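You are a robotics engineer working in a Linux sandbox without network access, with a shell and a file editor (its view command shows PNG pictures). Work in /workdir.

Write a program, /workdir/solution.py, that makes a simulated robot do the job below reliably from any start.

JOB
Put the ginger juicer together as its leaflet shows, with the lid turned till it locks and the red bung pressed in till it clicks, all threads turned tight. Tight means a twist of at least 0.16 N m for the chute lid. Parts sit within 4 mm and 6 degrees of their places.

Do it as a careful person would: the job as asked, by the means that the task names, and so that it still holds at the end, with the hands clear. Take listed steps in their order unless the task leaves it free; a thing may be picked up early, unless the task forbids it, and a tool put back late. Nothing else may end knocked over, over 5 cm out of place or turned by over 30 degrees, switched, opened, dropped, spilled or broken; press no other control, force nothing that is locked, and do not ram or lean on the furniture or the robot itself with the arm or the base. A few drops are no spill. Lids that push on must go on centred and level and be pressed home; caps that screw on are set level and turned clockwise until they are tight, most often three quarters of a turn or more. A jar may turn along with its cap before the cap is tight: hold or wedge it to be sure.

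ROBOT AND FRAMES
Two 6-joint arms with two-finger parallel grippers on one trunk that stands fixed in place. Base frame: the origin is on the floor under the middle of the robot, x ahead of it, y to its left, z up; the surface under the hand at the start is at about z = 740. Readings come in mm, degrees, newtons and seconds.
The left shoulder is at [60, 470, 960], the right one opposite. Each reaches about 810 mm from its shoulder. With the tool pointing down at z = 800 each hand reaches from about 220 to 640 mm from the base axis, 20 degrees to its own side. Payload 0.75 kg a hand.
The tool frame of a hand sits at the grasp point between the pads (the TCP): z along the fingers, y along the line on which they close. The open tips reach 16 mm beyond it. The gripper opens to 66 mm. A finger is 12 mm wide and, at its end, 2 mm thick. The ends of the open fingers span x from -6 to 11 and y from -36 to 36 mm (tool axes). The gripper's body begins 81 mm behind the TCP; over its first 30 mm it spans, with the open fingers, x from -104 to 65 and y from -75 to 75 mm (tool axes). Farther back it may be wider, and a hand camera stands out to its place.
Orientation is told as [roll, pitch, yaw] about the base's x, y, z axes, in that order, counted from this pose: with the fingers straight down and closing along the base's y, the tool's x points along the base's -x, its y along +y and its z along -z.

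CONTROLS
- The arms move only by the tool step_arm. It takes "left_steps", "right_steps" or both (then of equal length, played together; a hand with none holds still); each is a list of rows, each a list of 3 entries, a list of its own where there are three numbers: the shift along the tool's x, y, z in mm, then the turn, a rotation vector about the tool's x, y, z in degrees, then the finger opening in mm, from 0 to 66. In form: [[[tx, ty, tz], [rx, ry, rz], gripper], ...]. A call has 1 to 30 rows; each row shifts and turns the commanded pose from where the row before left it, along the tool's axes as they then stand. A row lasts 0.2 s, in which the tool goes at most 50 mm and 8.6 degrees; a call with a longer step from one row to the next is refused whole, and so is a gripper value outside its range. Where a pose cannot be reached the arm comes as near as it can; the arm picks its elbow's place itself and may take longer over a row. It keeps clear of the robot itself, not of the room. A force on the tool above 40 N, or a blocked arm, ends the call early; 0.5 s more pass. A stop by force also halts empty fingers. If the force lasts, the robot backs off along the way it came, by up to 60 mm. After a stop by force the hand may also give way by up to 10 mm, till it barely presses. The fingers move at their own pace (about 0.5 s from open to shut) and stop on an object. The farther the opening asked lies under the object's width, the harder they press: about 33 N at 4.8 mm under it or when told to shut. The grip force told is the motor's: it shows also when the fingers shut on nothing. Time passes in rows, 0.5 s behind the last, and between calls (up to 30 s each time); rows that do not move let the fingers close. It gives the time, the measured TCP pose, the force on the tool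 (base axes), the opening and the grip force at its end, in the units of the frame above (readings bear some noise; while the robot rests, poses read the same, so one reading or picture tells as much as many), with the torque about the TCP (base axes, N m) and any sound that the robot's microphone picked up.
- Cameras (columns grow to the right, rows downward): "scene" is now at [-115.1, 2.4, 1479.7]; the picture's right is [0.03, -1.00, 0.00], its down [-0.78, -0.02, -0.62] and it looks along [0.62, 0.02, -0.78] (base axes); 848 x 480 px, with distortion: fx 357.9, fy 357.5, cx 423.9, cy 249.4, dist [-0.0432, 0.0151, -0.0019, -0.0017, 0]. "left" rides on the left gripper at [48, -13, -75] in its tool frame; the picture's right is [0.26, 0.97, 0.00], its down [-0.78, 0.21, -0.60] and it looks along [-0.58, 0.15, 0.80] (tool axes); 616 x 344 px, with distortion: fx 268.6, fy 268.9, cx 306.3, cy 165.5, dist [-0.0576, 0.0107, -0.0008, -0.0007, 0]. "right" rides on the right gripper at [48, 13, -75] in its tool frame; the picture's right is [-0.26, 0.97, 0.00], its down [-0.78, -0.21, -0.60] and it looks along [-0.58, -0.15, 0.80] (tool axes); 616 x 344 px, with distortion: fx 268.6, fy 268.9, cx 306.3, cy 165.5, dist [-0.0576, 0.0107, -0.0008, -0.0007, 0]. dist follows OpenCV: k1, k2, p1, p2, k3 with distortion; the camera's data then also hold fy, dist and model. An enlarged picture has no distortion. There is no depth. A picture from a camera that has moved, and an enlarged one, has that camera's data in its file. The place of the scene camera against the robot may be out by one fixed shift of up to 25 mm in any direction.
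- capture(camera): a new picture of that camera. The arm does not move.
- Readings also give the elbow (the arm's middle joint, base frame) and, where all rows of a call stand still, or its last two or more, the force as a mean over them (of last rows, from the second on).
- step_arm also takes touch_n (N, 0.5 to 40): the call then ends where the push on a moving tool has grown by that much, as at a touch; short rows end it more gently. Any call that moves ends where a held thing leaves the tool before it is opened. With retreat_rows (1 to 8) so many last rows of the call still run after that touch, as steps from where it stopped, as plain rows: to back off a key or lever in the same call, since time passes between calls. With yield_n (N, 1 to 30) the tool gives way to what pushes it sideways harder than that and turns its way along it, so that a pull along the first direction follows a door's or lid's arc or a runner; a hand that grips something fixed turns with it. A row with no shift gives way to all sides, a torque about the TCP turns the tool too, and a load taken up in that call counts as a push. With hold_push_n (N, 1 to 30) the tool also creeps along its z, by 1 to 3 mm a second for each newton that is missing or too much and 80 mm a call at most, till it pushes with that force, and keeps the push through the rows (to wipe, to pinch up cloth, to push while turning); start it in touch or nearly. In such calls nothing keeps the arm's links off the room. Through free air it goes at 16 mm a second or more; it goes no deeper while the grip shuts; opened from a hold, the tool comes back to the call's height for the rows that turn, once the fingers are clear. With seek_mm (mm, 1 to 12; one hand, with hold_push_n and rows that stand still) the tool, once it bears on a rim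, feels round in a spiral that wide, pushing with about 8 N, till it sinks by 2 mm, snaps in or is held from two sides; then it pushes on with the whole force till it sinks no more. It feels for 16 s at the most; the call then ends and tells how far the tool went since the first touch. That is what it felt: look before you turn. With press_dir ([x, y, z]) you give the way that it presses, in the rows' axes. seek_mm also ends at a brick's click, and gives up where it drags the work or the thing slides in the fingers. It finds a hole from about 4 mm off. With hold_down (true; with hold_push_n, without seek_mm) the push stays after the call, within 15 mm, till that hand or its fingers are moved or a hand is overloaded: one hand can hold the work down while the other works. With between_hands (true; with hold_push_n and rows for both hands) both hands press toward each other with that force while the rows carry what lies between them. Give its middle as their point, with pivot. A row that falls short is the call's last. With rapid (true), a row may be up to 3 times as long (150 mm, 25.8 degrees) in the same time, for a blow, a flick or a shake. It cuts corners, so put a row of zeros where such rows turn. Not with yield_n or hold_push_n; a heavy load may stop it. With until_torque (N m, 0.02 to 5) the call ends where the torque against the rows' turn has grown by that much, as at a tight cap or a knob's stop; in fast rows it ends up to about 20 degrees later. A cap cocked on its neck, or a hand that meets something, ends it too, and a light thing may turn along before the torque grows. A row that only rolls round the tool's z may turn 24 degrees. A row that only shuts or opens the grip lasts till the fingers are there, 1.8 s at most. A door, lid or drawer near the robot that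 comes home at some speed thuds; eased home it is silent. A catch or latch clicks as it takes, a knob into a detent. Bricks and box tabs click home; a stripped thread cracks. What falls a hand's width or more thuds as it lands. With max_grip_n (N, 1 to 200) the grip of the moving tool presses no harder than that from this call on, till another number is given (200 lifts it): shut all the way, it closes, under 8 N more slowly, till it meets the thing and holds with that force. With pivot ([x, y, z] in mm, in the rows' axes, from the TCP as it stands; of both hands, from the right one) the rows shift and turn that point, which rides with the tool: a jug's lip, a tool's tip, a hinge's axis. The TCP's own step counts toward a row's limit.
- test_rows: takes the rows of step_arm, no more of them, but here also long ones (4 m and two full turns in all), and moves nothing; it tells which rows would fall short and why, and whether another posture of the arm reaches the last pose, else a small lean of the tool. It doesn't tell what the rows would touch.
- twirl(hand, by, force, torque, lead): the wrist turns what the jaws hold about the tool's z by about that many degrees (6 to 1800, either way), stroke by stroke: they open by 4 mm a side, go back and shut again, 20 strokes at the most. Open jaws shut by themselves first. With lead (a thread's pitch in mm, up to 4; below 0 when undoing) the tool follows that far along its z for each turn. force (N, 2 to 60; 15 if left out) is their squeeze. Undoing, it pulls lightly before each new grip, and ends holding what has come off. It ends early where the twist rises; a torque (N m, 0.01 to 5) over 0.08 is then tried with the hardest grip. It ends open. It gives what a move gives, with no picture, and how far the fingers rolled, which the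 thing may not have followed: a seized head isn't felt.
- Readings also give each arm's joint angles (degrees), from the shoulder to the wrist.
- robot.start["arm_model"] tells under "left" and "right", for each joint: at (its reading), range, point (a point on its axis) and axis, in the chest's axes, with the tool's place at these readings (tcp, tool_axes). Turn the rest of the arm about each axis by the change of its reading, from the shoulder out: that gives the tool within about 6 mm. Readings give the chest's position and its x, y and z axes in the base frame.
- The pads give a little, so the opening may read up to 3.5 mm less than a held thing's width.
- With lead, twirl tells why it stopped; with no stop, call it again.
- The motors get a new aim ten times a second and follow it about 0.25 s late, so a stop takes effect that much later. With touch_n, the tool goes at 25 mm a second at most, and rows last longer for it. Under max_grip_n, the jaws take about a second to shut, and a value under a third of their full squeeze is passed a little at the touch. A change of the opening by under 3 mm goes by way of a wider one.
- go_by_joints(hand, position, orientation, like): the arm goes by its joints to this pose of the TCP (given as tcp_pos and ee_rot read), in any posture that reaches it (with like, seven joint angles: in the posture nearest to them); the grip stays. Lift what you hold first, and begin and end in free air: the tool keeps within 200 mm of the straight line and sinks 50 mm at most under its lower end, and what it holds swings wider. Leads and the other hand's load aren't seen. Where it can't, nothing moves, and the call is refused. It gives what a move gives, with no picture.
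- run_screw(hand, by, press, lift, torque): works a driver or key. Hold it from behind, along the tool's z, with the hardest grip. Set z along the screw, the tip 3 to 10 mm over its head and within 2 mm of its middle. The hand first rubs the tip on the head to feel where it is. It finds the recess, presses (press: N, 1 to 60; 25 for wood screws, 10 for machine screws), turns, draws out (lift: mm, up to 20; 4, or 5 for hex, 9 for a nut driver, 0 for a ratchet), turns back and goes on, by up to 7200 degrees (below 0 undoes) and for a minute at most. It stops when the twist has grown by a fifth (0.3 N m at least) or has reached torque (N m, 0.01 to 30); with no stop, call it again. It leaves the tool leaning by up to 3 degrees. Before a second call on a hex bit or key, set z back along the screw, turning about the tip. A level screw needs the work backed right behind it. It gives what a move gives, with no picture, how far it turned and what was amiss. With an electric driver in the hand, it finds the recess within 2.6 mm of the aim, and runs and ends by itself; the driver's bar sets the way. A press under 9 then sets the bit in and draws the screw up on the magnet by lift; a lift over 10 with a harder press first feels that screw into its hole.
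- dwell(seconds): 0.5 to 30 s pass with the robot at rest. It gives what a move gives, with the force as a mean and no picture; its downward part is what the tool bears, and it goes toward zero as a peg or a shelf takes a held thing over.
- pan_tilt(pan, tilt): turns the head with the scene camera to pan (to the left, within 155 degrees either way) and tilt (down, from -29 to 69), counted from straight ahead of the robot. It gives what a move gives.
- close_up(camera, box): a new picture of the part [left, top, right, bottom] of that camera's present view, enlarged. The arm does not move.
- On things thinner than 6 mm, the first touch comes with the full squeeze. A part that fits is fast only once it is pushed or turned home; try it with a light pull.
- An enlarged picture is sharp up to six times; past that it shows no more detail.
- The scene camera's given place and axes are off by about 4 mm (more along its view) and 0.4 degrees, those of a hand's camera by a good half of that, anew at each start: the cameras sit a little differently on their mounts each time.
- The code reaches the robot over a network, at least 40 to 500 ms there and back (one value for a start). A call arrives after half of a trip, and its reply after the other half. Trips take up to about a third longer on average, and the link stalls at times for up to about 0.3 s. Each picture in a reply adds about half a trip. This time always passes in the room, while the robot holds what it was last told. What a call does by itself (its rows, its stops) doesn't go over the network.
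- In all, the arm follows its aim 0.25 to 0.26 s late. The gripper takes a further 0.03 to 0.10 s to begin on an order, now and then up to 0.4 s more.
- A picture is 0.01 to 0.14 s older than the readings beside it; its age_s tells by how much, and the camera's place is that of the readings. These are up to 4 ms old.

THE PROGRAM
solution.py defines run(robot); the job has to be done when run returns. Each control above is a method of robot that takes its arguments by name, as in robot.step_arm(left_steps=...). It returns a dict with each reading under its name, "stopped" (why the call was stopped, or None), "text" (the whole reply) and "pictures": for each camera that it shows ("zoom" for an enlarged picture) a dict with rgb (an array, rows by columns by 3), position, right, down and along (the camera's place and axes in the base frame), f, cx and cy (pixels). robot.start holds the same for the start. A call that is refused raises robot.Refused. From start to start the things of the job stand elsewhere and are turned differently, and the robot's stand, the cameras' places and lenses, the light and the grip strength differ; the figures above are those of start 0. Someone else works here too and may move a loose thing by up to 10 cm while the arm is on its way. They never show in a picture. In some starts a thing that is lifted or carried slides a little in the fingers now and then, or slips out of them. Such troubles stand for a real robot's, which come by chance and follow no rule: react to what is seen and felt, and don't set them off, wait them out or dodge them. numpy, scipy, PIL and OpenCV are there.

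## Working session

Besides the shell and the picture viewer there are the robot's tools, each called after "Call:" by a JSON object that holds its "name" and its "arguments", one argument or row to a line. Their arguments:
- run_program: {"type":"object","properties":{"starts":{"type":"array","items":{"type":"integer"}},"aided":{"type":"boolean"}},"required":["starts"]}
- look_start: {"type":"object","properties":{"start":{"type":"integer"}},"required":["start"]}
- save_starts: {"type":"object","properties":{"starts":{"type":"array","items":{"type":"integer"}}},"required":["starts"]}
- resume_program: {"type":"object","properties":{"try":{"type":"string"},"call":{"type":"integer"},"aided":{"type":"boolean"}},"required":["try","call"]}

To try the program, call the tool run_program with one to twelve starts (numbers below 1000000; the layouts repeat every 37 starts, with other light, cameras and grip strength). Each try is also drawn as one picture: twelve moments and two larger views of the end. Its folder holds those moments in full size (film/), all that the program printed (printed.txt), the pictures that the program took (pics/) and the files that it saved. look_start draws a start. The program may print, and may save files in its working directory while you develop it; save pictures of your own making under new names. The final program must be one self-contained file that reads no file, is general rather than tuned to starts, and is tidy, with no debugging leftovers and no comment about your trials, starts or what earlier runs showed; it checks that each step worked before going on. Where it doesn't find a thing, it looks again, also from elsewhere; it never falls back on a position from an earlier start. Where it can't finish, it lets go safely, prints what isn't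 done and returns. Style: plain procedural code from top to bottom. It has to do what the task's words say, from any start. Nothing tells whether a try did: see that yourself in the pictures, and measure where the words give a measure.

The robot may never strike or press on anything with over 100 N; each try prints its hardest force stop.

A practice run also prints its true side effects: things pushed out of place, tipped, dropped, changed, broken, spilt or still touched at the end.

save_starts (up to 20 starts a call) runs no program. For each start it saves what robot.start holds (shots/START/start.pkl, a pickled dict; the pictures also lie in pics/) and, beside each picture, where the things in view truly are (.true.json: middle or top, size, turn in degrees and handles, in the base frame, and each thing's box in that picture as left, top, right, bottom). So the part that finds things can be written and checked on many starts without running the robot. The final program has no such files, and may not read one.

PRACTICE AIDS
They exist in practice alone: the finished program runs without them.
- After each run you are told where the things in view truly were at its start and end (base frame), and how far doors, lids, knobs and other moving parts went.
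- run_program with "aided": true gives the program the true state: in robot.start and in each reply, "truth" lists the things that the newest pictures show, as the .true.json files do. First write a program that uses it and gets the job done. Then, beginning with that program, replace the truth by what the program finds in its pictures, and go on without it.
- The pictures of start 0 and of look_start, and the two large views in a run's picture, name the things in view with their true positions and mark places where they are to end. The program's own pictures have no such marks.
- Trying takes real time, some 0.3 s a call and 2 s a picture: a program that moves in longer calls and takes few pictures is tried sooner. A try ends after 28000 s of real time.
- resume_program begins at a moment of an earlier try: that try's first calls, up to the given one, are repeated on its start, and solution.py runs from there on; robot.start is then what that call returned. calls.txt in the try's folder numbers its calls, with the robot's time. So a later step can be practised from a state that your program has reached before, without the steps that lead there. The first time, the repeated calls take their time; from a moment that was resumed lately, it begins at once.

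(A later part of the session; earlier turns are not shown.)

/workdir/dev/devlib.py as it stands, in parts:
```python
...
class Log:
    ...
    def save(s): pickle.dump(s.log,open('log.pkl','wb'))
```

Call:
{"name": "run_program", "arguments": {
  "starts": [1012,1013,1014,1015,1016,1017,1018,1019,1020,1021,1022,1023]
}}

```text
start 1012: the program ran to its end; ended at 912 s after 482 calls; force stops 0; side effects: none; picture: runs/050_start1012/film.png
truly, at the start (base frame, mm): juicer base middle [543.0, 154.0, 816.0], turned -91.0 degrees; juice cup middle [667.0, 107.0, 783.0], turned 79.0 degrees; froth sieve middle [325.0, -81.0, 764.0], turned -170.0 degrees; pulp cup middle [455.0, -187.0, 788.0], turned -23.0 degrees; juicing bowl middle [519.0, 494.0, 783.0], turned 32.0 degrees; wiper cage middle [411.0, 336.0, 777.0], turned 176.0 degrees; strainer screen middle [408.0, 202.0, 779.0], turned 158.0 degrees; juicer auger middle [340.0, 525.0, 780.0], turned 64.0 degrees; feed hopper middle [377.0, 103.0, 768.0], turned -111.0 degrees; ginger pusher middle [431.0, 24.0, 791.0], turned -158.0 degrees; spout bung middle [360.0, -168.0, 769.0], turned -91.0 degrees; chute lid middle [581.0, -132.0, 778.0], turned -154.0 degrees; bung holder middle [361.0, -168.0, 759.0], turned -91.0 degrees; juicer prep board middle [480.0, 155.0, 746.0], turned -91.0 degrees
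truly, at the end (base frame, mm): juicer base middle [547.0, 263.0, 816.0], turned -105.0 degrees; juice cup middle [571.0, 359.0, 798.0], turned 72.0 degrees; froth sieve middle [571.0, 360.0, 832.0], turned -155.0 degrees; pulp cup middle [519.0, 168.0, 798.0], turned 152.0 degrees; juicing bowl middle [553.0, 263.0, 883.0], turned -106.0 degrees; wiper cage middle [542.0, 265.0, 882.0], turned -132.0 degrees; strainer screen middle [543.0, 266.0, 884.0], turned 130.0 degrees; feed hopper middle [542.0, 265.0, 957.0], turned -60.0 degrees; ginger pusher middle [543.0, 264.0, 956.0], turned -122.0 degrees; spout bung middle [564.0, 339.0, 889.0], turned -55.0 degrees; chute lid middle [543.0, 265.0, 931.0], turned 67.0 degrees
The juicer is put together.

start 1013: the program ran to its end; ended at 886 s after 499 calls; force stops 0; side effects: none; picture: runs/050_start1013/film.png
truly, at the start (base frame, mm): juicer base middle [448.0, 26.0, 816.0], turned -16.0 degrees; juice cup middle [536.0, -194.0, 788.0], turned -94.0 degrees; froth sieve middle [318.0, -189.0, 764.0], turned 70.0 degrees; pulp cup middle [324.0, -277.0, 788.0], turned -166.0 degrees; juicing bowl middle [536.0, 239.0, 783.0], turned -91.0 degrees; wiper cage middle [397.0, 332.0, 777.0], turned 104.0 degrees; strainer screen middle [395.0, 176.0, 779.0], turned -91.0 degrees; juicer auger middle [304.0, 353.0, 780.0], turned 106.0 degrees; feed hopper middle [373.0, -437.0, 756.0], turned 160.0 degrees; ginger pusher middle [581.0, -125.0, 791.0], turned -179.0 degrees; spout bung middle [304.0, -347.0, 769.0], turned -91.0 degrees; chute lid middle [536.0, -430.0, 774.0], turned 95.0 degrees; juicer prep board middle [426.0, -25.0, 746.0], turned -91.0 degrees; bung holder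 middle [304.0, -347.0, 759.0], turned -91.0 degrees
truly, at the end (base frame, mm): juicer base middle [448.0, 26.0, 816.0], turned -16.0 degrees; juice cup middle [352.0, 52.0, 798.0], turned -87.0 degrees; froth sieve middle [352.0, 51.0, 832.0], turned 167.0 degrees; pulp cup middle [543.0, -3.0, 798.0], turned 81.0 degrees; juicing bowl middle [448.0, 35.0, 883.0], turned -16.0 degrees; wiper cage middle [446.0, 26.0, 882.0], turned 137.0 degrees; strainer screen middle [447.0, 25.0, 884.0], turned -10.0 degrees; feed hopper middle [446.0, 25.0, 957.0], turned 114.0 degrees; ginger pusher middle [447.0, 26.0, 956.0], turned -166.0 degrees; spout bung middle [373.0, 47.0, 889.0], turned -1.0 degrees; chute lid middle [447.0, 25.0, 931.0], turned 41.0 degrees; bung holder middle [304.0, -348.0, 759.0], turned -91.0 degrees
Stepping back: a straight move is out of reach
Stepping back: a pose is out of reach
Stepping back: a pose is out of reach
Stepping back: a straight move is out of reach
Stepping back: the cage is not where it was
The juicer is put together.

start 1014: the program ran to its end; ended at 804 s after 435 calls; force stops 0; side effects: none; picture: runs/050_start1014/film.png
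truly, at the start (base frame, mm): juicer base middle [554.0, 6.0, 816.0], turned 100.0 degrees; juice cup middle [592.0, -192.0, 788.0], turned -130.0 degrees; froth sieve middle [550.0, -434.0, 752.0], turned 10.0 degrees; pulp cup middle [472.0, -223.0, 788.0], turned -136.0 degrees; juicing bowl middle [634.0, 293.0, 783.0], turned -162.0 degrees; wiper cage middle [356.0, 82.0, 777.0], turned 141.0 degrees; strainer screen middle [323.0, 381.0, 774.0], turned -97.0 degrees; juicer auger middle [322.0, 260.0, 780.0], turned -62.0 degrees; feed hopper middle [387.0, -48.0, 768.0], turned -150.0 degrees; ginger pusher middle [319.0, -176.0, 791.0], turned 179.0 degrees; spout bung middle [365.0, -345.0, 769.0], turned -90.0 degrees; chute lid middle [580.0, -335.0, 778.0], turned -90.0 degrees; bung holder middle [365.0, -345.0, 759.0], turned -90.0 degrees; juicer prep board middle [480.0, -20.0, 746.0], turned -90.0 degrees
truly, at the end (base frame, mm): juicer base middle [554.0, 6.0, 816.0], turned 100.0 degrees; juice cup middle [573.0, -93.0, 798.0], turned -110.0 degrees; froth sieve middle [573.0, -93.0, 832.0], turned 41.0 degrees; pulp cup middle [538.0, 104.0, 798.0], turned -81.0 degrees; juicing bowl middle [547.0, 3.0, 883.0], turned 98.0 degrees; wiper cage middle [556.0, 7.0, 882.0], turned -137.0 degrees; strainer screen middle [555.0, 6.0, 884.0], turned 117.0 degrees; feed hopper middle [556.0, 4.0, 957.0], turned -91.0 degrees; ginger pusher middle [555.0, 3.0, 956.0], turned -77.0 degrees; spout bung middle [567.0, -71.0, 889.0], turned -161.0 degrees; chute lid middle [556.0, 5.0, 931.0], turned 37.0 degrees; bung holder middle [364.0, -345.0, 759.0], turned -90.0 degrees
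Stepping back: the sieve is not where it was
The juicer is put together.

start 1015: the program ran to its end; ended at 832 s after 450 calls; force stops 0; side effects: none; picture: runs/050_start1015/film.png
truly, at the start (base frame, mm): juicer base middle [537.0, -22.0, 816.0], turned -89.0 degrees; juice cup middle [588.0, -224.0, 788.0], turned -89.0 degrees; froth sieve middle [453.0, -351.0, 764.0], turned 156.0 degrees; pulp cup middle [665.0, -109.0, 783.0], turned -144.0 degrees; juicing bowl middle [608.0, 308.0, 783.0], turned -61.0 degrees; wiper cage middle [432.0, 372.0, 774.0], turned -75.0 degrees; strainer screen middle [324.0, 94.0, 779.0], turned -38.0 degrees; juicer auger middle [423.0, 63.0, 780.0], turned -75.0 degrees; feed hopper middle [411.0, -66.0, 768.0], turned 170.0 degrees; ginger pusher middle [506.0, -253.0, 791.0], turned 171.0 degrees; spout bung middle [366.0, -350.0, 769.0], turned -89.0 degrees; chute lid middle [589.0, -412.0, 776.0], turned -22.0 degrees; bung holder middle [366.0, -350.0, 759.0], turned -89.0 degrees; juicer prep board middle [474.0, -23.0, 746.0], turned -89.0 degrees
truly, at the end (base frame, mm): juicer base middle [537.0, -22.0, 816.0], turned -89.0 degrees; juice cup middle [533.0, 77.0, 798.0], turned -38.0 degrees; froth sieve middle [533.0, 77.0, 832.0], turned -173.0 degrees; pulp cup middle [536.0, -120.0, 798.0], turned -85.0 degrees; juicing bowl middle [543.0, -20.0, 883.0], turned -89.0 degrees; wiper cage middle [533.0, -22.0, 882.0], turned 172.0 degrees; strainer screen middle [532.0, -23.0, 884.0], turned -64.0 degrees; juicer auger middle [534.0, -22.0, 885.0], turned -88.0 degrees; feed hopper middle [532.0, -20.0, 957.0], turned -119.0 degrees; ginger pusher middle [531.0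, -20.0, 956.0], turned 97.0 degrees; spout bung middle [532.0, 56.0, 889.0], turned 173.0 degrees; chute lid middle [533.0, -21.0, 931.0], turned 130.0 degrees; bung holder middle [366.0, -350.0, 759.0], turned -89.0 degrees
The juicer is put together.

start 1016: the program ran to its end; ended at 947 s after 446 calls; force stops 0; side effects: none; picture: runs/050_start1016/film.png
truly, at the start (base frame, mm): juicer base middle [480.0, 73.0, 816.0], turned -177.0 degrees; juice cup middle [458.0, -91.0, 788.0], turned 46.0 degrees; froth sieve middle [284.0, -77.0, 764.0], turned -140.0 degrees; pulp cup middle [417.0, -252.0, 788.0], turned -87.0 degrees; juicing bowl middle [558.0, 285.0, 783.0], turned -106.0 degrees; wiper cage middle [394.0, 433.0, 773.0], turned -171.0 degrees; strainer screen middle [419.0, 233.0, 779.0], turned 28.0 degrees; juicer auger middle [325.0, 288.0, 780.0], turned -111.0 degrees; feed hopper middle [595.0, -122.0, 768.0], turned 27.0 degrees; ginger pusher middle [350.0, -390.0, 779.0], turned -127.0 degrees; spout bung middle [315.0, -295.0, 769.0], turned -90.0 degrees; chute lid middle [529.0, -312.0, 778.0], turned -52.0 degrees; juicer prep board middle [430.0, 30.0, 746.0], turned -90.0 degrees; bung holder middle [315.0, -295.0, 759.0], turned -90.0 degrees
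truly, at the end (base frame, mm): juicer base middle [480.0, 72.0, 816.0], turned -177.0 degrees; pulp cup middle [380.0, 71.0, 798.0], turned 16.0 degrees; juicing bowl middle [482.0, 65.0, 883.0], turned -177.0 degrees; wiper cage middle [478.0, 75.0, 882.0], turned 118.0 degrees; strainer screen middle [479.0, 75.0, 884.0], turned 38.0 degrees; feed hopper middle [479.0, 75.0, 957.0], turned 82.0 degrees; ginger pusher middle [478.0, 75.0, 956.0], turned 25.0 degrees; chute lid middle [480.0, 75.0, 931.0], turned -121.0 degrees; bung holder middle [315.0, -295.0, 759.0], turned -90.0 degrees
Stepping back: the sieve is not in the hand
The juicer is put together.

start 1017: the program ran to its end; ended at 869 s after 490 calls; force stops 0; side effects: none; picture: runs/050_start1017/film.png
truly, at the start (base frame, mm): juicer base middle [567.0, 78.0, 816.0], turned -120.0 degrees; juice cup middle [623.0, -137.0, 788.0], turned 29.0 degrees; froth sieve middle [389.0, -97.0, 764.0], turned -37.0 degrees; pulp cup middle [542.0, -151.0, 788.0], turned -90.0 degrees; juicing bowl middle [635.0, 379.0, 783.0], turned 94.0 degrees; wiper cage middle [476.0, 473.0, 774.0], turned -77.0 degrees; strainer screen middle [462.0, 302.0, 779.0], turned 101.0 degrees; juicer auger middle [399.0, 122.0, 780.0], turned 63.0 degrees; feed hopper middle [367.0, 248.0, 768.0], turned 80.0 degrees; ginger pusher middle [473.0, -329.0, 779.0], turned -41.0 degrees; spout bung middle [422.0, -247.0, 769.0], turned -90.0 degrees; chute lid middle [622.0, -313.0, 776.0], turned 84.0 degrees; bung holder middle [422.0, -247.0, 759.0], turned -90.0 degrees; juicer prep board middle [535.0, 79.0, 746.0], turned -90.0 degrees
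truly, at the end (base frame, mm): juicer base middle [567.0, 78.0, 816.0], turned -120.0 degrees; juice cup middle [615.0, 165.0, 798.0], turned 54.0 degrees; froth sieve middle [615.0, 166.0, 832.0], turned -27.0 degrees; pulp cup middle [515.0, -7.0, 798.0], turned -78.0 degrees; juicing bowl middle [574.0, 77.0, 883.0], turned -121.0 degrees; wiper cage middle [565.0, 82.0, 882.0], turned -178.0 degrees; strainer screen middle [565.0, 81.0, 884.0], turned 149.0 degrees; feed hopper middle [565.0, 82.0, 957.0], turned -15.0 degrees; ginger pusher middle [566.0, 82.0, 956.0], turned -120.0 degrees; spout bung middle [605.0, 147.0, 889.0], turned -27.0 degrees; chute lid middle [565.0, 81.0, 931.0], turned 4.0 degrees
Stepping back: the bung is not where it was
The juicer is put together.

start 1018: the program ran to its end; ended at 694 s after 394 calls; force stops 0; side effects: none; picture: runs/050_start1018/film.png
truly, at the start (base frame, mm): juicer base middle [493.0, 130.0, 816.0], turned -90.0 degrees; juice cup middle [623.0, 193.0, 782.0], turned -38.0 degrees; froth sieve middle [420.0, -95.0, 764.0], turned -120.0 degrees; pulp cup middle [272.0, 30.0, 788.0], turned -125.0 degrees; juicing bowl middle [535.0, 396.0, 783.0], turned -90.0 degrees; wiper cage middle [357.0, 317.0, 777.0], turned 83.0 degrees; strainer screen middle [319.0, 179.0, 779.0], turned -96.0 degrees; juicer auger middle [312.0, 480.0, 780.0], turned 8.0 degrees; feed hopper middle [376.0, 71.0, 768.0], turned -60.0 degrees; ginger pusher middle [466.0, -294.0, 779.0], turned -92.0 degrees; spout bung middle [315.0, -195.0, 769.0], turned -90.0 degrees; chute lid middle [532.0, -77.0, 778.0], turned -93.0 degrees; bung holder middle [315.0, -195.0, 759.0], turned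 -90.0 degrees; juicer prep board middle [430.0, 130.0, 746.0], turned -90.0 degrees
truly, at the end (base frame, mm): juicer base middle [493.0, 130.0, 816.0], turned -90.0 degrees; juice cup middle [490.0, 230.0, 798.0], turned -127.0 degrees; froth sieve middle [489.0, 230.0, 832.0], turned -105.0 degrees; pulp cup middle [491.0, 31.0, 798.0], turned 134.0 degrees; juicing bowl middle [499.0, 131.0, 883.0], turned -91.0 degrees; wiper cage middle [489.0, 131.0, 882.0], turned 126.0 degrees; strainer screen middle [488.0, 131.0, 884.0], turned -142.0 degrees; feed hopper middle [489.0, 129.0, 957.0], turned -65.0 degrees; ginger pusher middle [489.0, 128.0, 956.0], turned -107.0 degrees; spout bung middle [490.0, 207.0, 889.0], turned -130.0 degrees; chute lid middle [489.0, 130.0, 931.0], turned 115.0 degrees
The juicer is put together.

start 1019: the program ran to its end; ended at 770 s after 468 calls; force stops 0; side effects: none; picture: runs/050_start1019/film.png
truly, at the start (base frame, mm): juicer base middle [549.0, 54.0, 816.0], turned -104.0 degrees; juice cup middle [434.0, -321.0, 783.0], turned 150.0 degrees; froth sieve middle [383.0, -93.0, 764.0], turned 127.0 degrees; pulp cup middle [329.0, -334.0, 776.0], turned 102.0 degrees; juicing bowl middle [626.0, 412.0, 783.0], turned 80.0 degrees; wiper cage middle [349.0, 259.0, 777.0], turned -100.0 degrees; strainer screen middle [501.0, 403.0, 779.0], turned 175.0 degrees; juicer auger middle [328.0, 132.0, 780.0], turned 67.0 degrees; feed hopper middle [343.0, 6.0, 768.0], turned -31.0 degrees; ginger pusher middle [670.0, -132.0, 779.0], turned 12.0 degrees; spout bung middle [365.0, -245.0, 769.0], turned -90.0 degrees; chute lid middle [580.0, -235.0, 778.0], turned -90.0 degrees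; bung holder middle [365.0, -245.0, 759.0], turned -90.0 degrees; juicer prep board middle [480.0, 80.0, 746.0], turned -90.0 degrees
truly, at the end (base frame, mm): juicer base middle [549.0, 54.0, 816.0], turned -104.0 degrees; juice cup middle [572.0, 151.0, 798.0], turned -85.0 degrees; froth sieve middle [573.0, 150.0, 832.0], turned 157.0 degrees; pulp cup middle [523.0, -41.0, 798.0], turned 50.0 degrees; juicing bowl middle [557.0, 55.0, 883.0], turned -105.0 degrees; wiper cage middle [548.0, 58.0, 882.0], turned -48.0 degrees; strainer screen middle [548.0, 56.0, 884.0], turned 76.0 degrees; juicer auger middle [547.0, 55.0, 885.0], turned 137.0 degrees; feed hopper middle [547.0, 56.0, 957.0], turned 31.0 degrees; ginger pusher middle [546.0, 56.0, 956.0], turned 18.0 degrees; spout bung middle [568.0, 131.0, 889.0], turned -10.0 degrees; chute lid middle [548.0, 56.0, 931.0], turned 46.0 degrees
Stepping back: a move was stopped: stopped in row 1 (right hand): the held thing left the tool; the commanded pose is now the measured one
The juicer is put together.

start 1020: the program ran to its end; ended at 613 s after 372 calls; force stops 0; side effects: none; picture: runs/050_start1020/film.png
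truly, at the start (base frame, mm): juicer base middle [535.0, -63.0, 816.0], turned -90.0 degrees; juice cup middle [317.0, -485.0, 776.0], turned -66.0 degrees; froth sieve middle [388.0, -255.0, 764.0], turned -81.0 degrees; pulp cup middle [556.0, -262.0, 788.0], turned 108.0 degrees; juicing bowl middle [387.0, 320.0, 783.0], turned 99.0 degrees; wiper cage middle [330.0, 2.0, 777.0], turned 2.0 degrees; strainer screen middle [329.0, 135.0, 779.0], turned 37.0 degrees; juicer auger middle [432.0, 43.0, 780.0], turned 7.0 degrees; feed hopper middle [419.0, -33.0, 768.0], turned -79.0 degrees; ginger pusher middle [400.0, -469.0, 779.0], turned -104.0 degrees; spout bung middle [357.0, -388.0, 769.0], turned -90.0 degrees; chute lid middle [558.0, -473.0, 774.0], turned 162.0 degrees; bung holder middle [357.0, -388.0, 759.0], turned -90.0 degrees; juicer prep board middle [473.0, -63.0, 746.0], turned -90.0 degrees
truly, at the end (base frame, mm): juicer base middle [535.0, -63.0, 816.0], turned -90.0 degrees; juice cup middle [532.0, 36.0, 798.0], turned 48.0 degrees; froth sieve middle [531.0, 36.0, 832.0], turned 28.0 degrees; pulp cup middle [533.0, -162.0, 798.0], turned 118.0 degrees; juicing bowl middle [541.0, -62.0, 883.0], turned -91.0 degrees; wiper cage middle [529.0, -63.0, 882.0], turned -9.0 degrees; strainer screen middle [531.0, -64.0, 884.0], turned 16.0 degrees; juicer auger middle [532.0, -64.0, 885.0], turned -30.0 degrees; feed hopper middle [530.0, -62.0, 957.0], turned -28.0 degrees; ginger pusher middle [529.0, -62.0, 956.0], turned 26.0 degrees; spout bung middle [533.0, 14.0, 889.0], turned -48.0 degrees; chute lid middle [531.0, -63.0, 931.0], turned 96.0 degrees; bung holder middle [357.0, -388.0, 759.0], turned -90.0 degrees
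The juicer is put together.

start 1021: the program ran to its end; ended at 886 s after 413 calls; force stops 2, the hardest at 40 N; side effects: none; picture: runs/050_start1021/film.png
truly, at the start (base frame, mm): juicer base middle [493.0, 30.0, 816.0], turned -90.0 degrees; juice cup middle [341.0, -98.0, 788.0], turned 22.0 degrees; froth sieve middle [332.0, -226.0, 764.0], turned 29.0 degrees; pulp cup middle [389.0, -334.0, 788.0], turned -47.0 degrees; juicing bowl middle [548.0, 276.0, 783.0], turned -23.0 degrees; wiper cage middle [349.0, 182.0, 777.0], turned 114.0 degrees; strainer screen middle [347.0, 59.0, 779.0], turned 38.0 degrees; juicer auger middle [373.0, 436.0, 773.0], turned -168.0 degrees; feed hopper middle [616.0, 37.0, 762.0], turned -76.0 degrees; ginger pusher middle [622.0, -112.0, 779.0], turned 94.0 degrees; spout bung middle [315.0, -295.0, 769.0], turned -90.0 degrees; chute lid middle [498.0, -316.0, 778.0], turned 83.0 degrees; bung holder middle [315.0, -295.0, 759.0], turned -90.0 degrees; juicer prep board middle [430.0, 30.0, 746.0], turned -90.0 degrees
truly, at the end (base frame, mm): juicer base middle [493.0, -41.0, 816.0], turned -79.0 degrees; juice cup middle [473.0, 55.0, 798.0], turned 48.0 degrees; froth sieve middle [474.0, 56.0, 832.0], turned 131.0 degrees; pulp cup middle [510.0, -139.0, 798.0], turned -126.0 degrees; juicing bowl middle [500.0, -38.0, 883.0], turned -80.0 degrees; wiper cage middle [491.0, -41.0, 882.0], turned -162.0 degrees; strainer screen middle [492.0, -41.0, 884.0], turned 25.0 degrees; juicer auger middle [491.0, -42.0, 885.0], turned 42.0 degrees; feed hopper middle [491.0, -41.0, 957.0], turned -104.0 degrees; ginger pusher middle [491.0, -41.0, 956.0], turned 80.0 degrees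; spout bung middle [477.0, 35.0, 889.0], turned 16.0 degrees; chute lid middle [490.0, -41.0, 931.0], turned -56.0 degrees; bung holder middle [316.0, -304.0, 759.0], turned -90.0 degrees
The juicer is put together.

start 1022: the program ran to its end; ended at 668 s after 394 calls; force stops 0; side effects: none; picture: runs/050_start1022/film.png
truly, at the start (base frame, mm): juicer base middle [508.0, 28.0, 816.0], turned -93.0 degrees; juice cup middle [322.0, -71.0, 788.0], turned 67.0 degrees; froth sieve middle [398.0, 34.0, 764.0], turned 87.0 degrees; pulp cup middle [334.0, -374.0, 781.0], turned 152.0 degrees; juicing bowl middle [480.0, 292.0, 783.0], turned 151.0 degrees; wiper cage middle [400.0, 450.0, 771.0], turned 104.0 degrees; strainer screen middle [390.0, 139.0, 779.0], turned 12.0 degrees; juicer auger middle [314.0, 261.0, 780.0], turned 71.0 degrees; feed hopper middle [283.0, 56.0, 768.0], turned -55.0 degrees; ginger pusher middle [496.0, -376.0, 779.0], turned 118.0 degrees; spout bung middle [300.0, -285.0, 769.0], turned -91.0 degrees; chute lid middle [515.0, -281.0, 778.0], turned -91.0 degrees; juicer prep board middle [423.0, 37.0, 746.0], turned -91.0 degrees; bung holder middle [300.0, -285.0, 759.0], turned -91.0 degrees
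truly, at the end (base frame, mm): juicer base middle [508.0, 28.0, 816.0], turned -93.0 degrees; juice cup middle [512.0, 127.0, 798.0], turned 100.0 degrees; froth sieve middle [512.0, 129.0, 832.0], turned -80.0 degrees; pulp cup middle [502.0, -70.0, 798.0], turned 148.0 degrees; juicing bowl middle [515.0, 30.0, 883.0], turned -95.0 degrees; wiper cage middle [505.0, 31.0, 882.0], turned -10.0 degrees; strainer screen middle [506.0, 30.0, 884.0], turned 28.0 degrees; juicer auger middle [505.0, 29.0, 885.0], turned 147.0 degrees; feed hopper middle [504.0, 29.0, 957.0], turned 28.0 degrees; ginger pusher middle [505.0, 29.0, 956.0], turned -105.0 degrees; spout bung middle [512.0, 107.0, 889.0], turned -30.0 degrees; chute lid middle [506.0, 30.0, 931.0], turned 178.0 degrees; bung holder middle [299.0, -285.0, 759.0], turned -92.0 degrees
The juicer is put together.

start 1023: the program ran to its end; ended at 858 s after 453 calls; force stops 0; side effects: none; picture: runs/050_start1023/film.png
truly, at the start (base frame, mm): juicer base middle [571.0, -44.0, 816.0], turned -71.0 degrees; juice cup middle [593.0, -240.0, 788.0], turned -89.0 degrees; froth sieve middle [376.0, -466.0, 752.0], turned 132.0 degrees; pulp cup middle [410.0, 27.0, 788.0], turned -177.0 degrees; juicing bowl middle [591.0, 264.0, 783.0], turned 63.0 degrees; wiper cage middle [337.0, 308.0, 777.0], turned -19.0 degrees; strainer screen middle [440.0, 234.0, 779.0], turned -8.0 degrees; juicer auger middle [316.0, 95.0, 780.0], turned -105.0 degrees; feed hopper middle [327.0, -109.0, 768.0], turned 19.0 degrees; ginger pusher middle [357.0, -291.0, 791.0], turned -76.0 degrees; spout bung middle [371.0, -367.0, 769.0], turned -89.0 degrees; chute lid middle [586.0,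 -334.0, 778.0], turned 1.0 degrees; bung holder middle [371.0, -367.0, 759.0], turned -89.0 degrees; juicer prep board middle [478.0, -40.0, 746.0], turned -89.0 degrees
truly, at the end (base frame, mm): juicer base middle [571.0, -44.0, 816.0], turned -71.0 degrees; juice cup middle [536.0, 48.0, 798.0], turned -42.0 degrees; froth sieve middle [534.0, 48.0, 832.0], turned 78.0 degrees; pulp cup middle [603.0, -138.0, 798.0], turned 177.0 degrees; juicing bowl middle [576.0, -41.0, 883.0], turned -71.0 degrees; wiper cage middle [568.0, -46.0, 882.0], turned -123.0 degrees; strainer screen middle [567.0, -45.0, 884.0], turned -126.0 degrees; juicer auger middle [569.0, -45.0, 885.0], turned -130.0 degrees; feed hopper middle [568.0, -44.0, 957.0], turned 101.0 degrees; ginger pusher middle [568.0, -45.0, 956.0], turned 33.0 degrees; spout bung middle [542.0, 28.0, 889.0], turned 146.0 degrees; chute lid middle [568.0, -45.0, 931.0], turned 129.0 degrees; bung holder middle [371.0, -367.0, 759.0], turned -89.0 degrees
The juicer is put together.
```

```bash
cd /workdir; python - <<'EOF'
from PIL import Image, ImageDraw
import glob,os
def sheet(run,lo,hi,n,out):
    fs=sorted([f for f in glob.glob(f'/workdir/runs/{run}/pics/*.png') if 'left' in f or 'right' in f],key=lambda f:int(os.path.basename(f).split('_')[0]))
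    fs=fs[int(lo*len(fs)):int(hi*len(fs))]; fs=fs[::max(1,len(fs)//n)][:n]
    M=Image.new('RGB',(462*4,258*((len(fs)+3)//4)))
    for i,f in enumerate(fs):
        im=Image.open(f).resize((462,258)); ImageDraw.Draw(im).text((4,4),os.path.basename(f),fill=(255,0,255)); M.paste(im,(i%4*462,i//4*258))
    M.save(out)
sheet('050_start1016',0.42,1.0,20,'/tmp/m.png')
EOF
```

```text
(no output)
```

View /tmp/m.png

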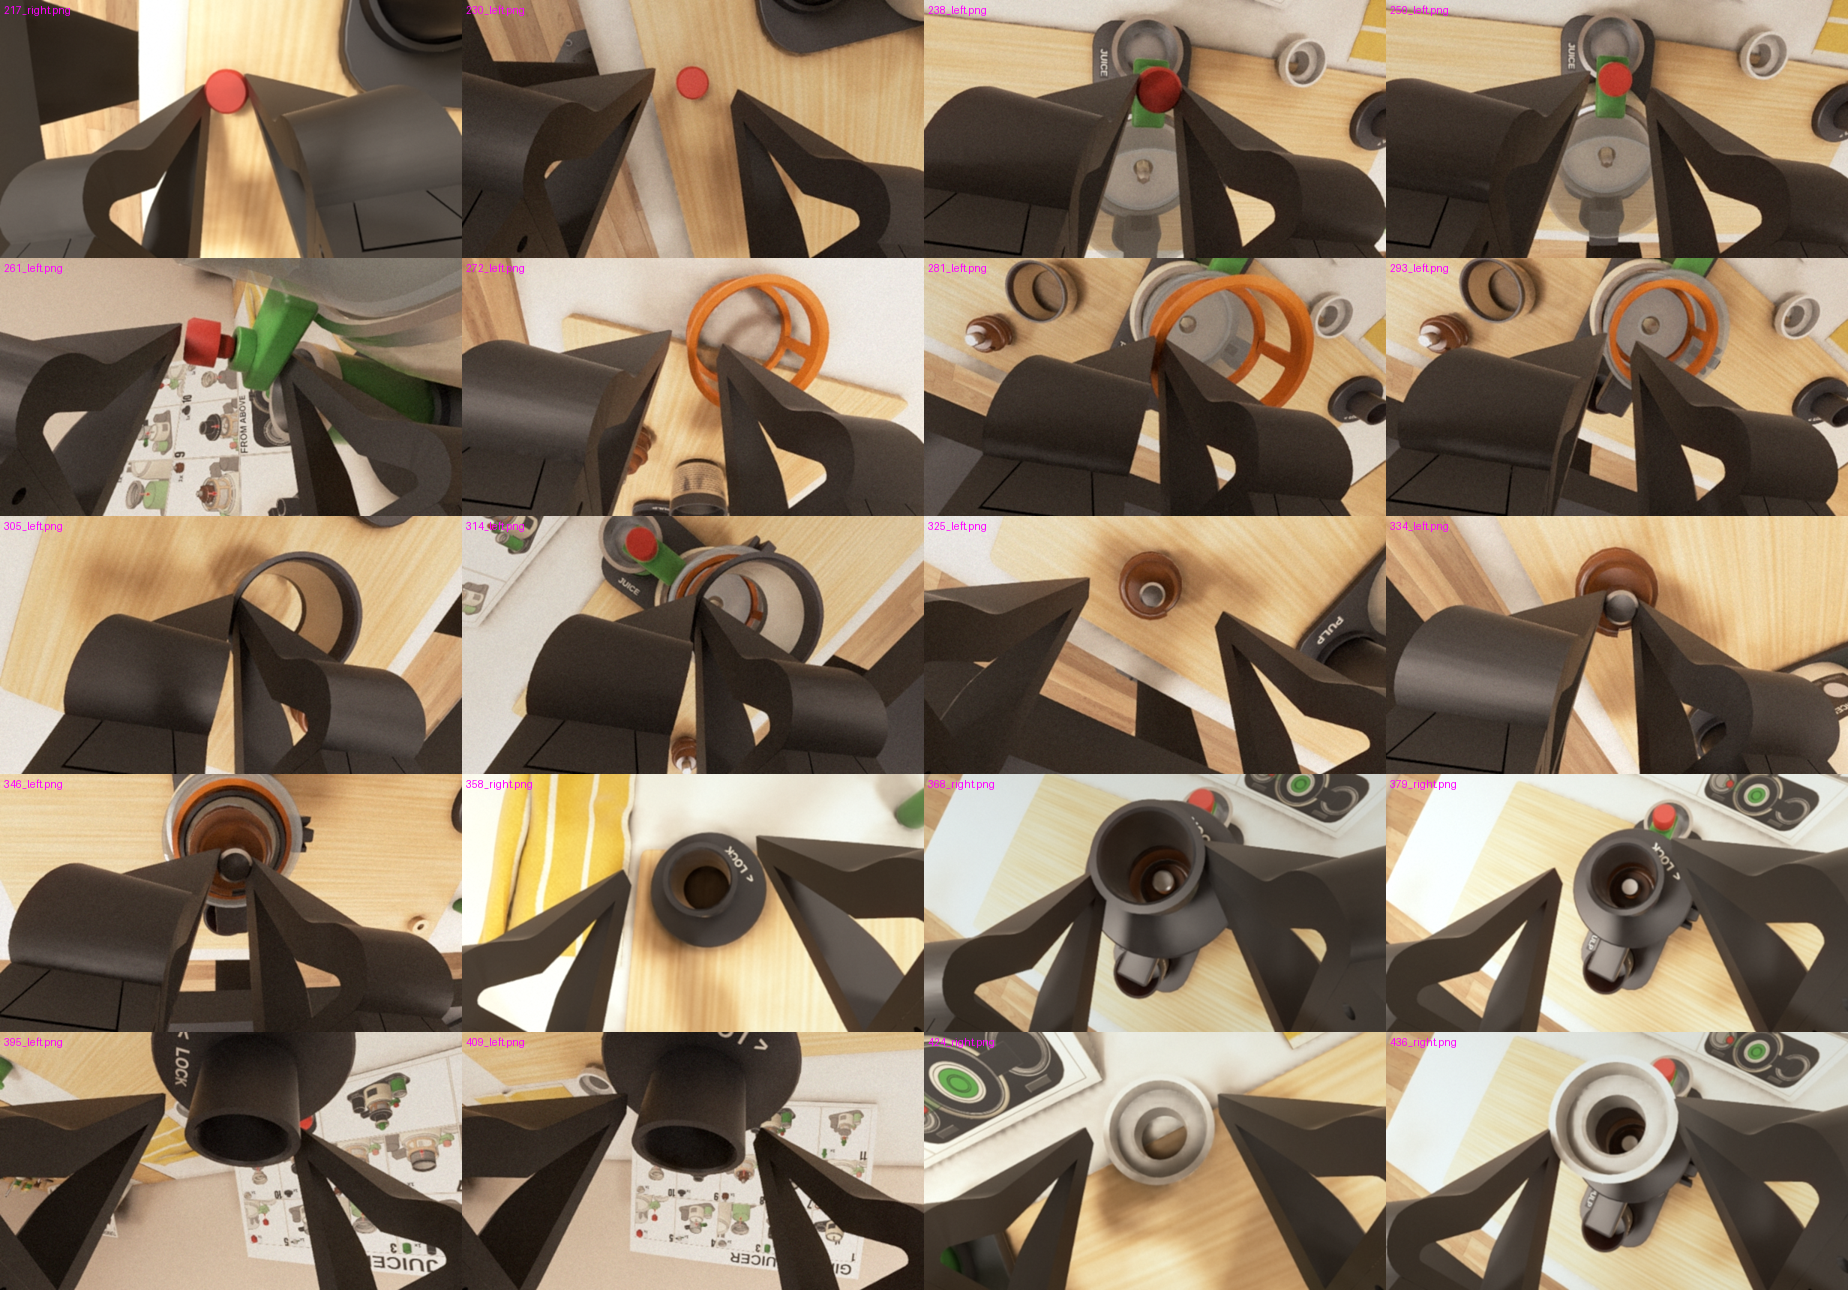

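View /workdir/runs/050_start1013/film.png

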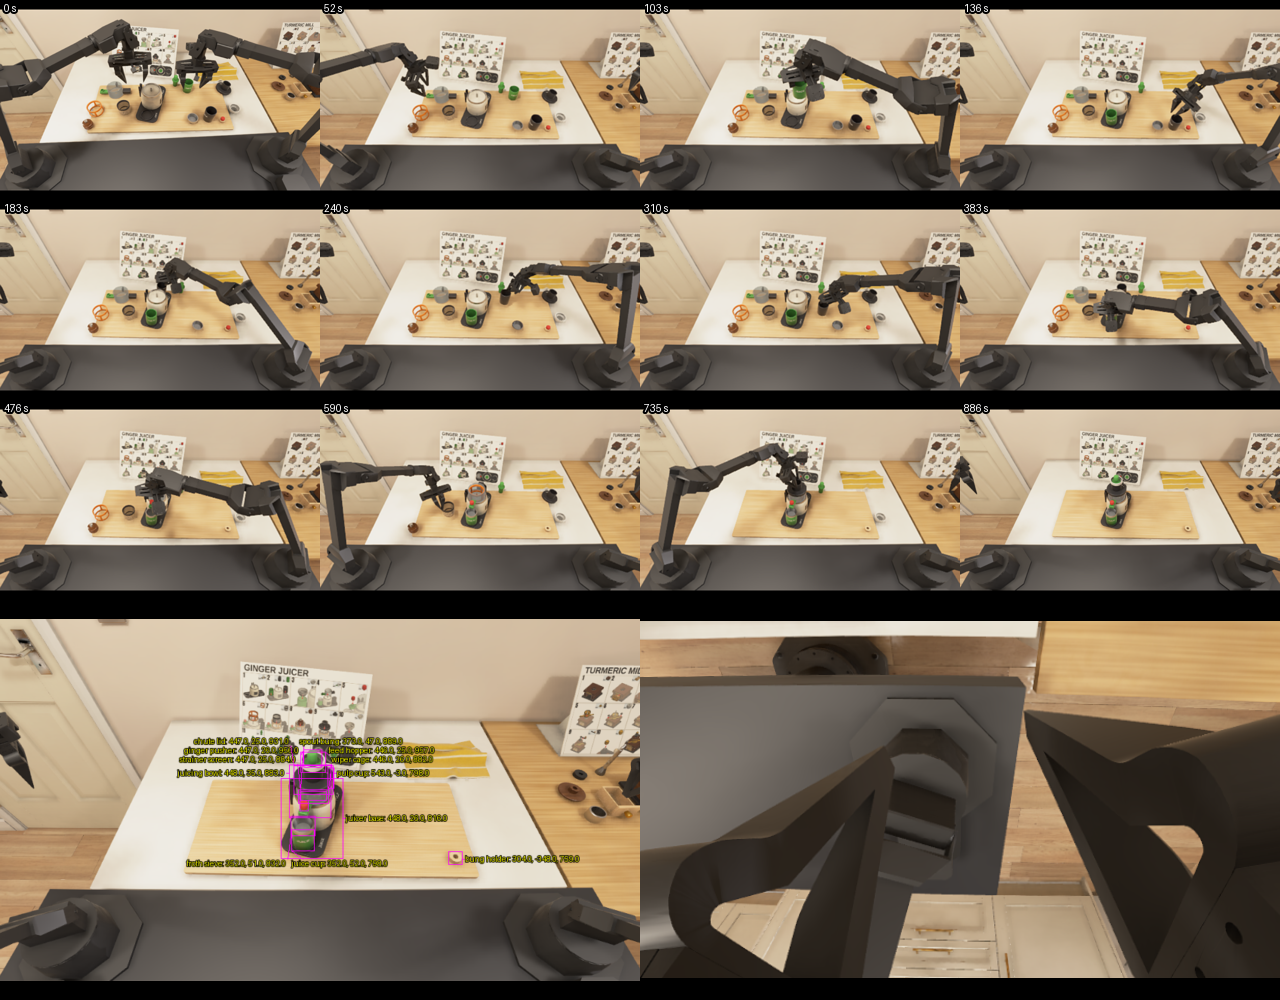

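```bash
cd /workdir; cmp solution.py /tmp/solution_v7.py && echo same; wc -l solution.py; python dev/lint.py; grep -n -i -E "open\(|pickle|imread|imwrite|truth|\.save\(" solution.py | head; ls runs | tail -15
```

```text
same
2434 solution.py
unused run
1166 # Brightness, redness and yellowness of each material against the board's wood (logarithms), and how much they vary.
1167 # Dark plastic may also show the sheen of the wood that it mirrors, or lie in deep shade.
049_start1009
049_start1010
049_start1011
050_start1012
050_start1013
050_start1014
050_start1015
050_start1016
050_start1017
050_start1018
050_start1019
050_start1020
050_start1021
050_start1022
050_start1023
```

```bash
cd /workdir/runs; ls 050_start1012; for s in $(seq 1012 1023); do echo "=== $s"; cat 050_start$s/printed.txt | tail -20; tail -1 050_start$s/calls.txt | cut -c1-120; done
```

```text
calls.txt
film
film.png
pics
printed.txt
solution.py
=== 1012
The juicer is put together.
482 911.7 s step_arm
=== 1013
Stepping back: a straight move is out of reach
Stepping back: a pose is out of reach
Stepping back: a pose is out of reach
Stepping back: a straight move is out of reach
Stepping back: the cage is not where it was
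The juicer is put together.
499 886.3 s step_arm
=== 1014
Stepping back: the sieve is not where it was
The juicer is put together.
435 803.6 s step_arm
=== 1015
The juicer is put together.
450 831.5 s step_arm
=== 1016
Stepping back: the sieve is not in the hand
The juicer is put together.
446 947.0 s step_arm
=== 1017
Stepping back: the bung is not where it was
The juicer is put together.
490 868.8 s step_arm
=== 1018
The juicer is put together.
394 694.3 s step_arm
=== 1019
Stepping back: a move was stopped: stopped in row 1 (right hand): the held thing left the tool; the commanded pose is now the measured one
The juicer is put together.
468 769.9 s step_arm
=== 1020
The juicer is put together.
372 612.5 s step_arm
=== 1021
The juicer is put together.
413 885.7 s step_arm
=== 1022
The juicer is put together.
394 667.9 s step_arm
=== 1023
The juicer is put together.
453 857.8 s step_arm
```

```bash
cd /workdir; sed -n 1,60p solution.py; echo ...; sed -n 2250,2434p solution.py
```

```text
"""Puts the ginger juicer together as its leaflet shows.

Every thing has a solid model whose edges are fitted to the pictures. The head's camera finds the things; the hands'
cameras correct the soft arms and watch each part on its way. After any trouble the hands step back, the table is
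surveyed anew and the step is tried again. Lengths are in mm, angles in degrees, poses are 4 x 4 matrices.
"""
import collections
import contextlib
import functools
import itertools

import cv2
import numpy as np
from scipy.ndimage import maximum_filter
from scipy.spatial import ConvexHull, cKDTree
from scipy.spatial.transform import Rotation

UP = np.array([0.0, 0.0, 1.0])


# ---------------------------------------------------------------- poses

def unit(v):
    v = np.asarray(v, float)
    return v / np.maximum(np.linalg.norm(v, axis=-1, keepdims=True), 1e-12)


def turn(vector_deg):
    return cv2.Rodrigues(np.radians(np.asarray(vector_deg, float)))[0]


def turn_of(R):
    return Rotation.from_matrix(R).as_rotvec(degrees=True)


def frame(p=(0, 0, 0), R=None):
    T = np.eye(4)
    T[:3, 3] = p
    if R is not None:
        T[:3, :3] = R
    return T


def inverse(T):
    return np.linalg.inv(T)


def apply(T, points):
    return np.asarray(points, float) @ T[:3, :3].T + T[:3, 3]


def twist(six, pivot):
    """The motion that shifts by six[:3] (mm) and turns by six[3:] (degrees) about the pivot."""
    R = turn(six[3:])
    return frame(pivot + six[:3] - R @ pivot, R)


def between(A, B, share):
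    return frame(A[:3, 3] + share * (B[:3, 3] - A[:3, 3]), turn(share * turn_of(B[:3, :3] @ A[:3, :3].T)) @ A[:3, :3])

...
    check_seat(job, arm, 'bung', [resting, raised(resting, -PARTS['bung']['sinks'])])
    sunk = home and job['pinches'] > 2 and (resting - things['bung']['T'])[2, 3] > PARTS['bung']['sinks'] - 1.5
    if 'bung' in job['mounted'] and (clicked or sunk):
        job['fastened'].append('bung')


# ---------------------------------------------------------------- turning the lid

TURNING_GRIP = 18.0
TIGHT = 0.24
LID_TRAVEL = 180.0
SHORT_STROKE = 34.0


def plan_strokes(job):
    """The arm, tilt and azimuths for the longest easy clockwise stroke around the lid's chute."""
    tree, centre = obstacles(job, 'lid'), job['things']['lid']['T'][:3, 3]
    best = (0.0, None)
    for arm, tilt in itertools.product(job['arms'].values(), (-60, -52, -44, -36, -28, 44, 57)):
        outward = bearing(centre - SHOULDER[arm['hand']]) + (180 if tilt > 0 else 0)
        arc, worth, before = [], 0.0, None
        for azimuth in outward + np.arange(55, -56, -5):
            cost, q = stance(job, arm, tree, frame(centre) @ grasp_on(PARTS['lid']['grips'][0], azimuth, tilt), WIDEST, 25 * UP)
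            if cost > 2.2 or (arc and np.abs(q - before).max() > 20):
                arc, worth = [], 0.0
            if cost <= 2.2:
                arc, worth, before = arc + [azimuth], worth + 1 / (1 + cost) / (1 + (tilt / 80) ** 2), q
                if worth > best[0]:
                    best = (worth, (arm, tilt, arc[0], arc[-1]))
    if best[1] is None or best[1][2] - best[1][3] < 15:
        raise Trouble('no hand can turn the lid')
    return best[1]


def circle(job, arm, pose_at, start, end, step, **options):
    """Move the fingers through the poses for the azimuths from start to end."""
    path = [joints_to(arm, pose_at(a), 5) for a in np.linspace(start, end, 2 + int(abs(end - start) / step))[1:]]
    if any(q is None for q in path):
        raise Trouble('a turn is out of reach')
    return drive(job, arm, path, **options)


def turn_lid(job):
    """Turn the lid clockwise by its chute, stroke by stroke, till the twist has stopped two strokes at the thread's end.

    Near that end the strokes are short, because pads that slip on for long lever the bowl off the base.
    """
    lid, grip, sinks = job['things']['lid'], PARTS['lid']['grips'][0], PARTS['lid']['sinks']
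    arm, tilt, start, end = plan_strokes(job)

    def hand_at(azimuth, height=-1.0):
        return frame(lid['T'][:3, 3] + height * UP - 2.5 * np.sign(tilt) * heading(azimuth)) @ grasp_on(grip, azimuth, tilt)

    park(job, other_arm(job, arm))
    take_bearings(job, arm)
    arm['opening'] = WIDEST
    azimuth, stops = (start + end) / 2, 0
    hover(job, arm, hand_at(azimuth), UP, [36, 26])
    look(job, arm, lid=0.7, **under('lid'))
    settle(job, arm, hand_at(azimuth, 22), within=2.0)
    glide(job, arm, hand_at(azimuth))
    for _ in range(5 + int(LID_TRAVEL / (start - end))):
        half = np.clip(LID_TRAVEL + 15 - job['lid_turn'], min(SHORT_STROKE, start - end), start - end) / 2
        first, last = (start + end) / 2 + half, (start + end) / 2 - half
        for goal in np.linspace(azimuth, first, 2 + int(abs(first - azimuth) / 60))[1:]:
            circle(job, arm, hand_at, azimuth, goal, 7.0)
            azimuth, arm['exit'] = goal, hand_at(goal, 25)
            if not well_seen(look(job, arm, lid=0.7), 'lid'):
                raise Trouble('the lid is not to be seen')
        settle(job, arm, hand_at(first, 0), within=1.4)
        set_fingers(job, arm, 0, max_grip_n=TURNING_GRIP)
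        before = true_pose(arm)
        reply = circle(job, arm, hand_at, first, last, 3.5, until_torque=TIGHT)
        stroke = -turn_of(true_pose(arm)[:3, :3] @ before[:3, :3].T)[2]
        gripped = abs(arm['width'] - grip[2]) < 5
        set_fingers(job, arm, WIDEST, max_grip_n=200)
        azimuth, arm['exit'] = first - stroke, raised(true_pose(arm), 26)
        job['lid_turn'] += stroke * gripped
        stops += gripped and 'torque' in str(reply['stopped']) and job['lid_turn'] > LID_TRAVEL - 5
        lid['T'][2, 3] = max(lid['T'][2, 3] - sinks * stroke / LID_TRAVEL, seat_of(job, 'lid')[2, 3] - sinks)
        if stops == 2:
            break
    withdraw(job, arm)
    look(job, arm, middle_of(lid), lid=1.0, **under('lid'))
    refit(job, arm['views'], 'lid', [lid['T']], 1.0, 1.5)
    if stops < 2 or not is_seated(job, 'lid'):
        raise Trouble('the lid does not get tight')
    job['fastened'].append('lid')


# ---------------------------------------------------------------- the job

FASTENING = {'bung': press_bung, 'lid': turn_lid}
MOST_TRIES = 20


def steps_left(job):
    """What is still to do, in the leaflet's order."""
    steps = [(verb, name) for name in PARTS for verb in ('mount', 'fasten') if verb == 'mount' or name in FASTENING]
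    return [(verb, name) for verb, name in steps if name not in job['mounted' if verb == 'mount' else 'fastened']]


def begin(robot):
    """Calibrate the hands' cameras, swing the arms out of the head's view and point the head at the table."""
    job = dict(robot=robot, things={}, mounted=[], fastened=[], lifted=set(), pinches=0, lid_turn=0.0, sounds=[],
               tried=collections.defaultdict(list), brought=collections.defaultdict(list),
               arms={hand: new_arm(robot.start, hand) for hand in HANDS})
    for arm in job['arms'].values():
        calibrate_camera(arm, robot.start)
        drive(job, arm, rows_through(arm['hand'], [arm['q'], rest_for(arm)]))
    for pan, tilt in ((0, 50), (-6, 46), (6, 54)):
        robot.pan_tilt(pan=pan, tilt=tilt)
        job['scene'], job['things'] = view_of(robot.capture(camera='scene')['pictures']['scene']), {}
        try:
            survey(job)
            break
        except Trouble as trouble:
            print('Looking again:', trouble)
    return job


def clear_hands(job):
    """Draw both hands out of the work and to their rest. A hand keeps a part that it holds."""
    for arm in job['arms'].values():
            if arm['held']:
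                check_hold(job, arm)
        if not arm['held'] and arm['opening'] < arm['width'] + 4:
            set_fingers(job, arm, max(arm['width'] + 9, 20), max_grip_n=200)
        for retreat in (lambda: withdraw(job, arm), lambda: park(job, arm), lambda: glide(job, arm, raised(true_pose(arm), 40)),
                        lambda: park(job, arm)):
                if np.abs(rest_for(arm) - arm['q']).max() > 4:
                    retreat()


def attempt(job, action, *arguments):
    """Do something. After any trouble, step back and survey the table anew."""
    try:
        return action(job, *arguments)
    except Exception as trouble:
        print('Stepping back:', trouble)
        clear_hands(job)
            survey(job)


def prepare(job):
    """Find every part and bring forward those that the base or the growing juicer would hide from the hands."""
    for arm in job['arms'].values():
        attempt(job, take_bearings, arm)
    for name in PARTS:
        for _ in range(6):
            if attempt(job, fetch, name):
                break


def assemble(job):
    """Do the steps in their order, each till it has worked, and look the juicer over at the end."""
    tries = collections.Counter()
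    while steps_left(job):
        step = verb, name = steps_left(job)[0]
        tries[step] += 1 if name in job['things'] else 3
        if tries[step] > MOST_TRIES:
            return
        if verb == 'mount':
            attempt(job, move_part, name)
        else:
            attempt(job, FASTENING[name])
        if not steps_left(job):
            clear_hands(job)
            attempt(job, survey)


def run(robot):
    job = begin(robot)
    if 'base' in job['things']:
        prepare(job)
        assemble(job)
        for arm in job['arms'].values():
            if arm['held']:
                attempt(job, put, arm, False)
        clear_hands(job)
    left = ['%s the %s' % step for step in steps_left(job)]
    print('Not done: ' + ', '.join(left) if left else 'The juicer is put together.')
```

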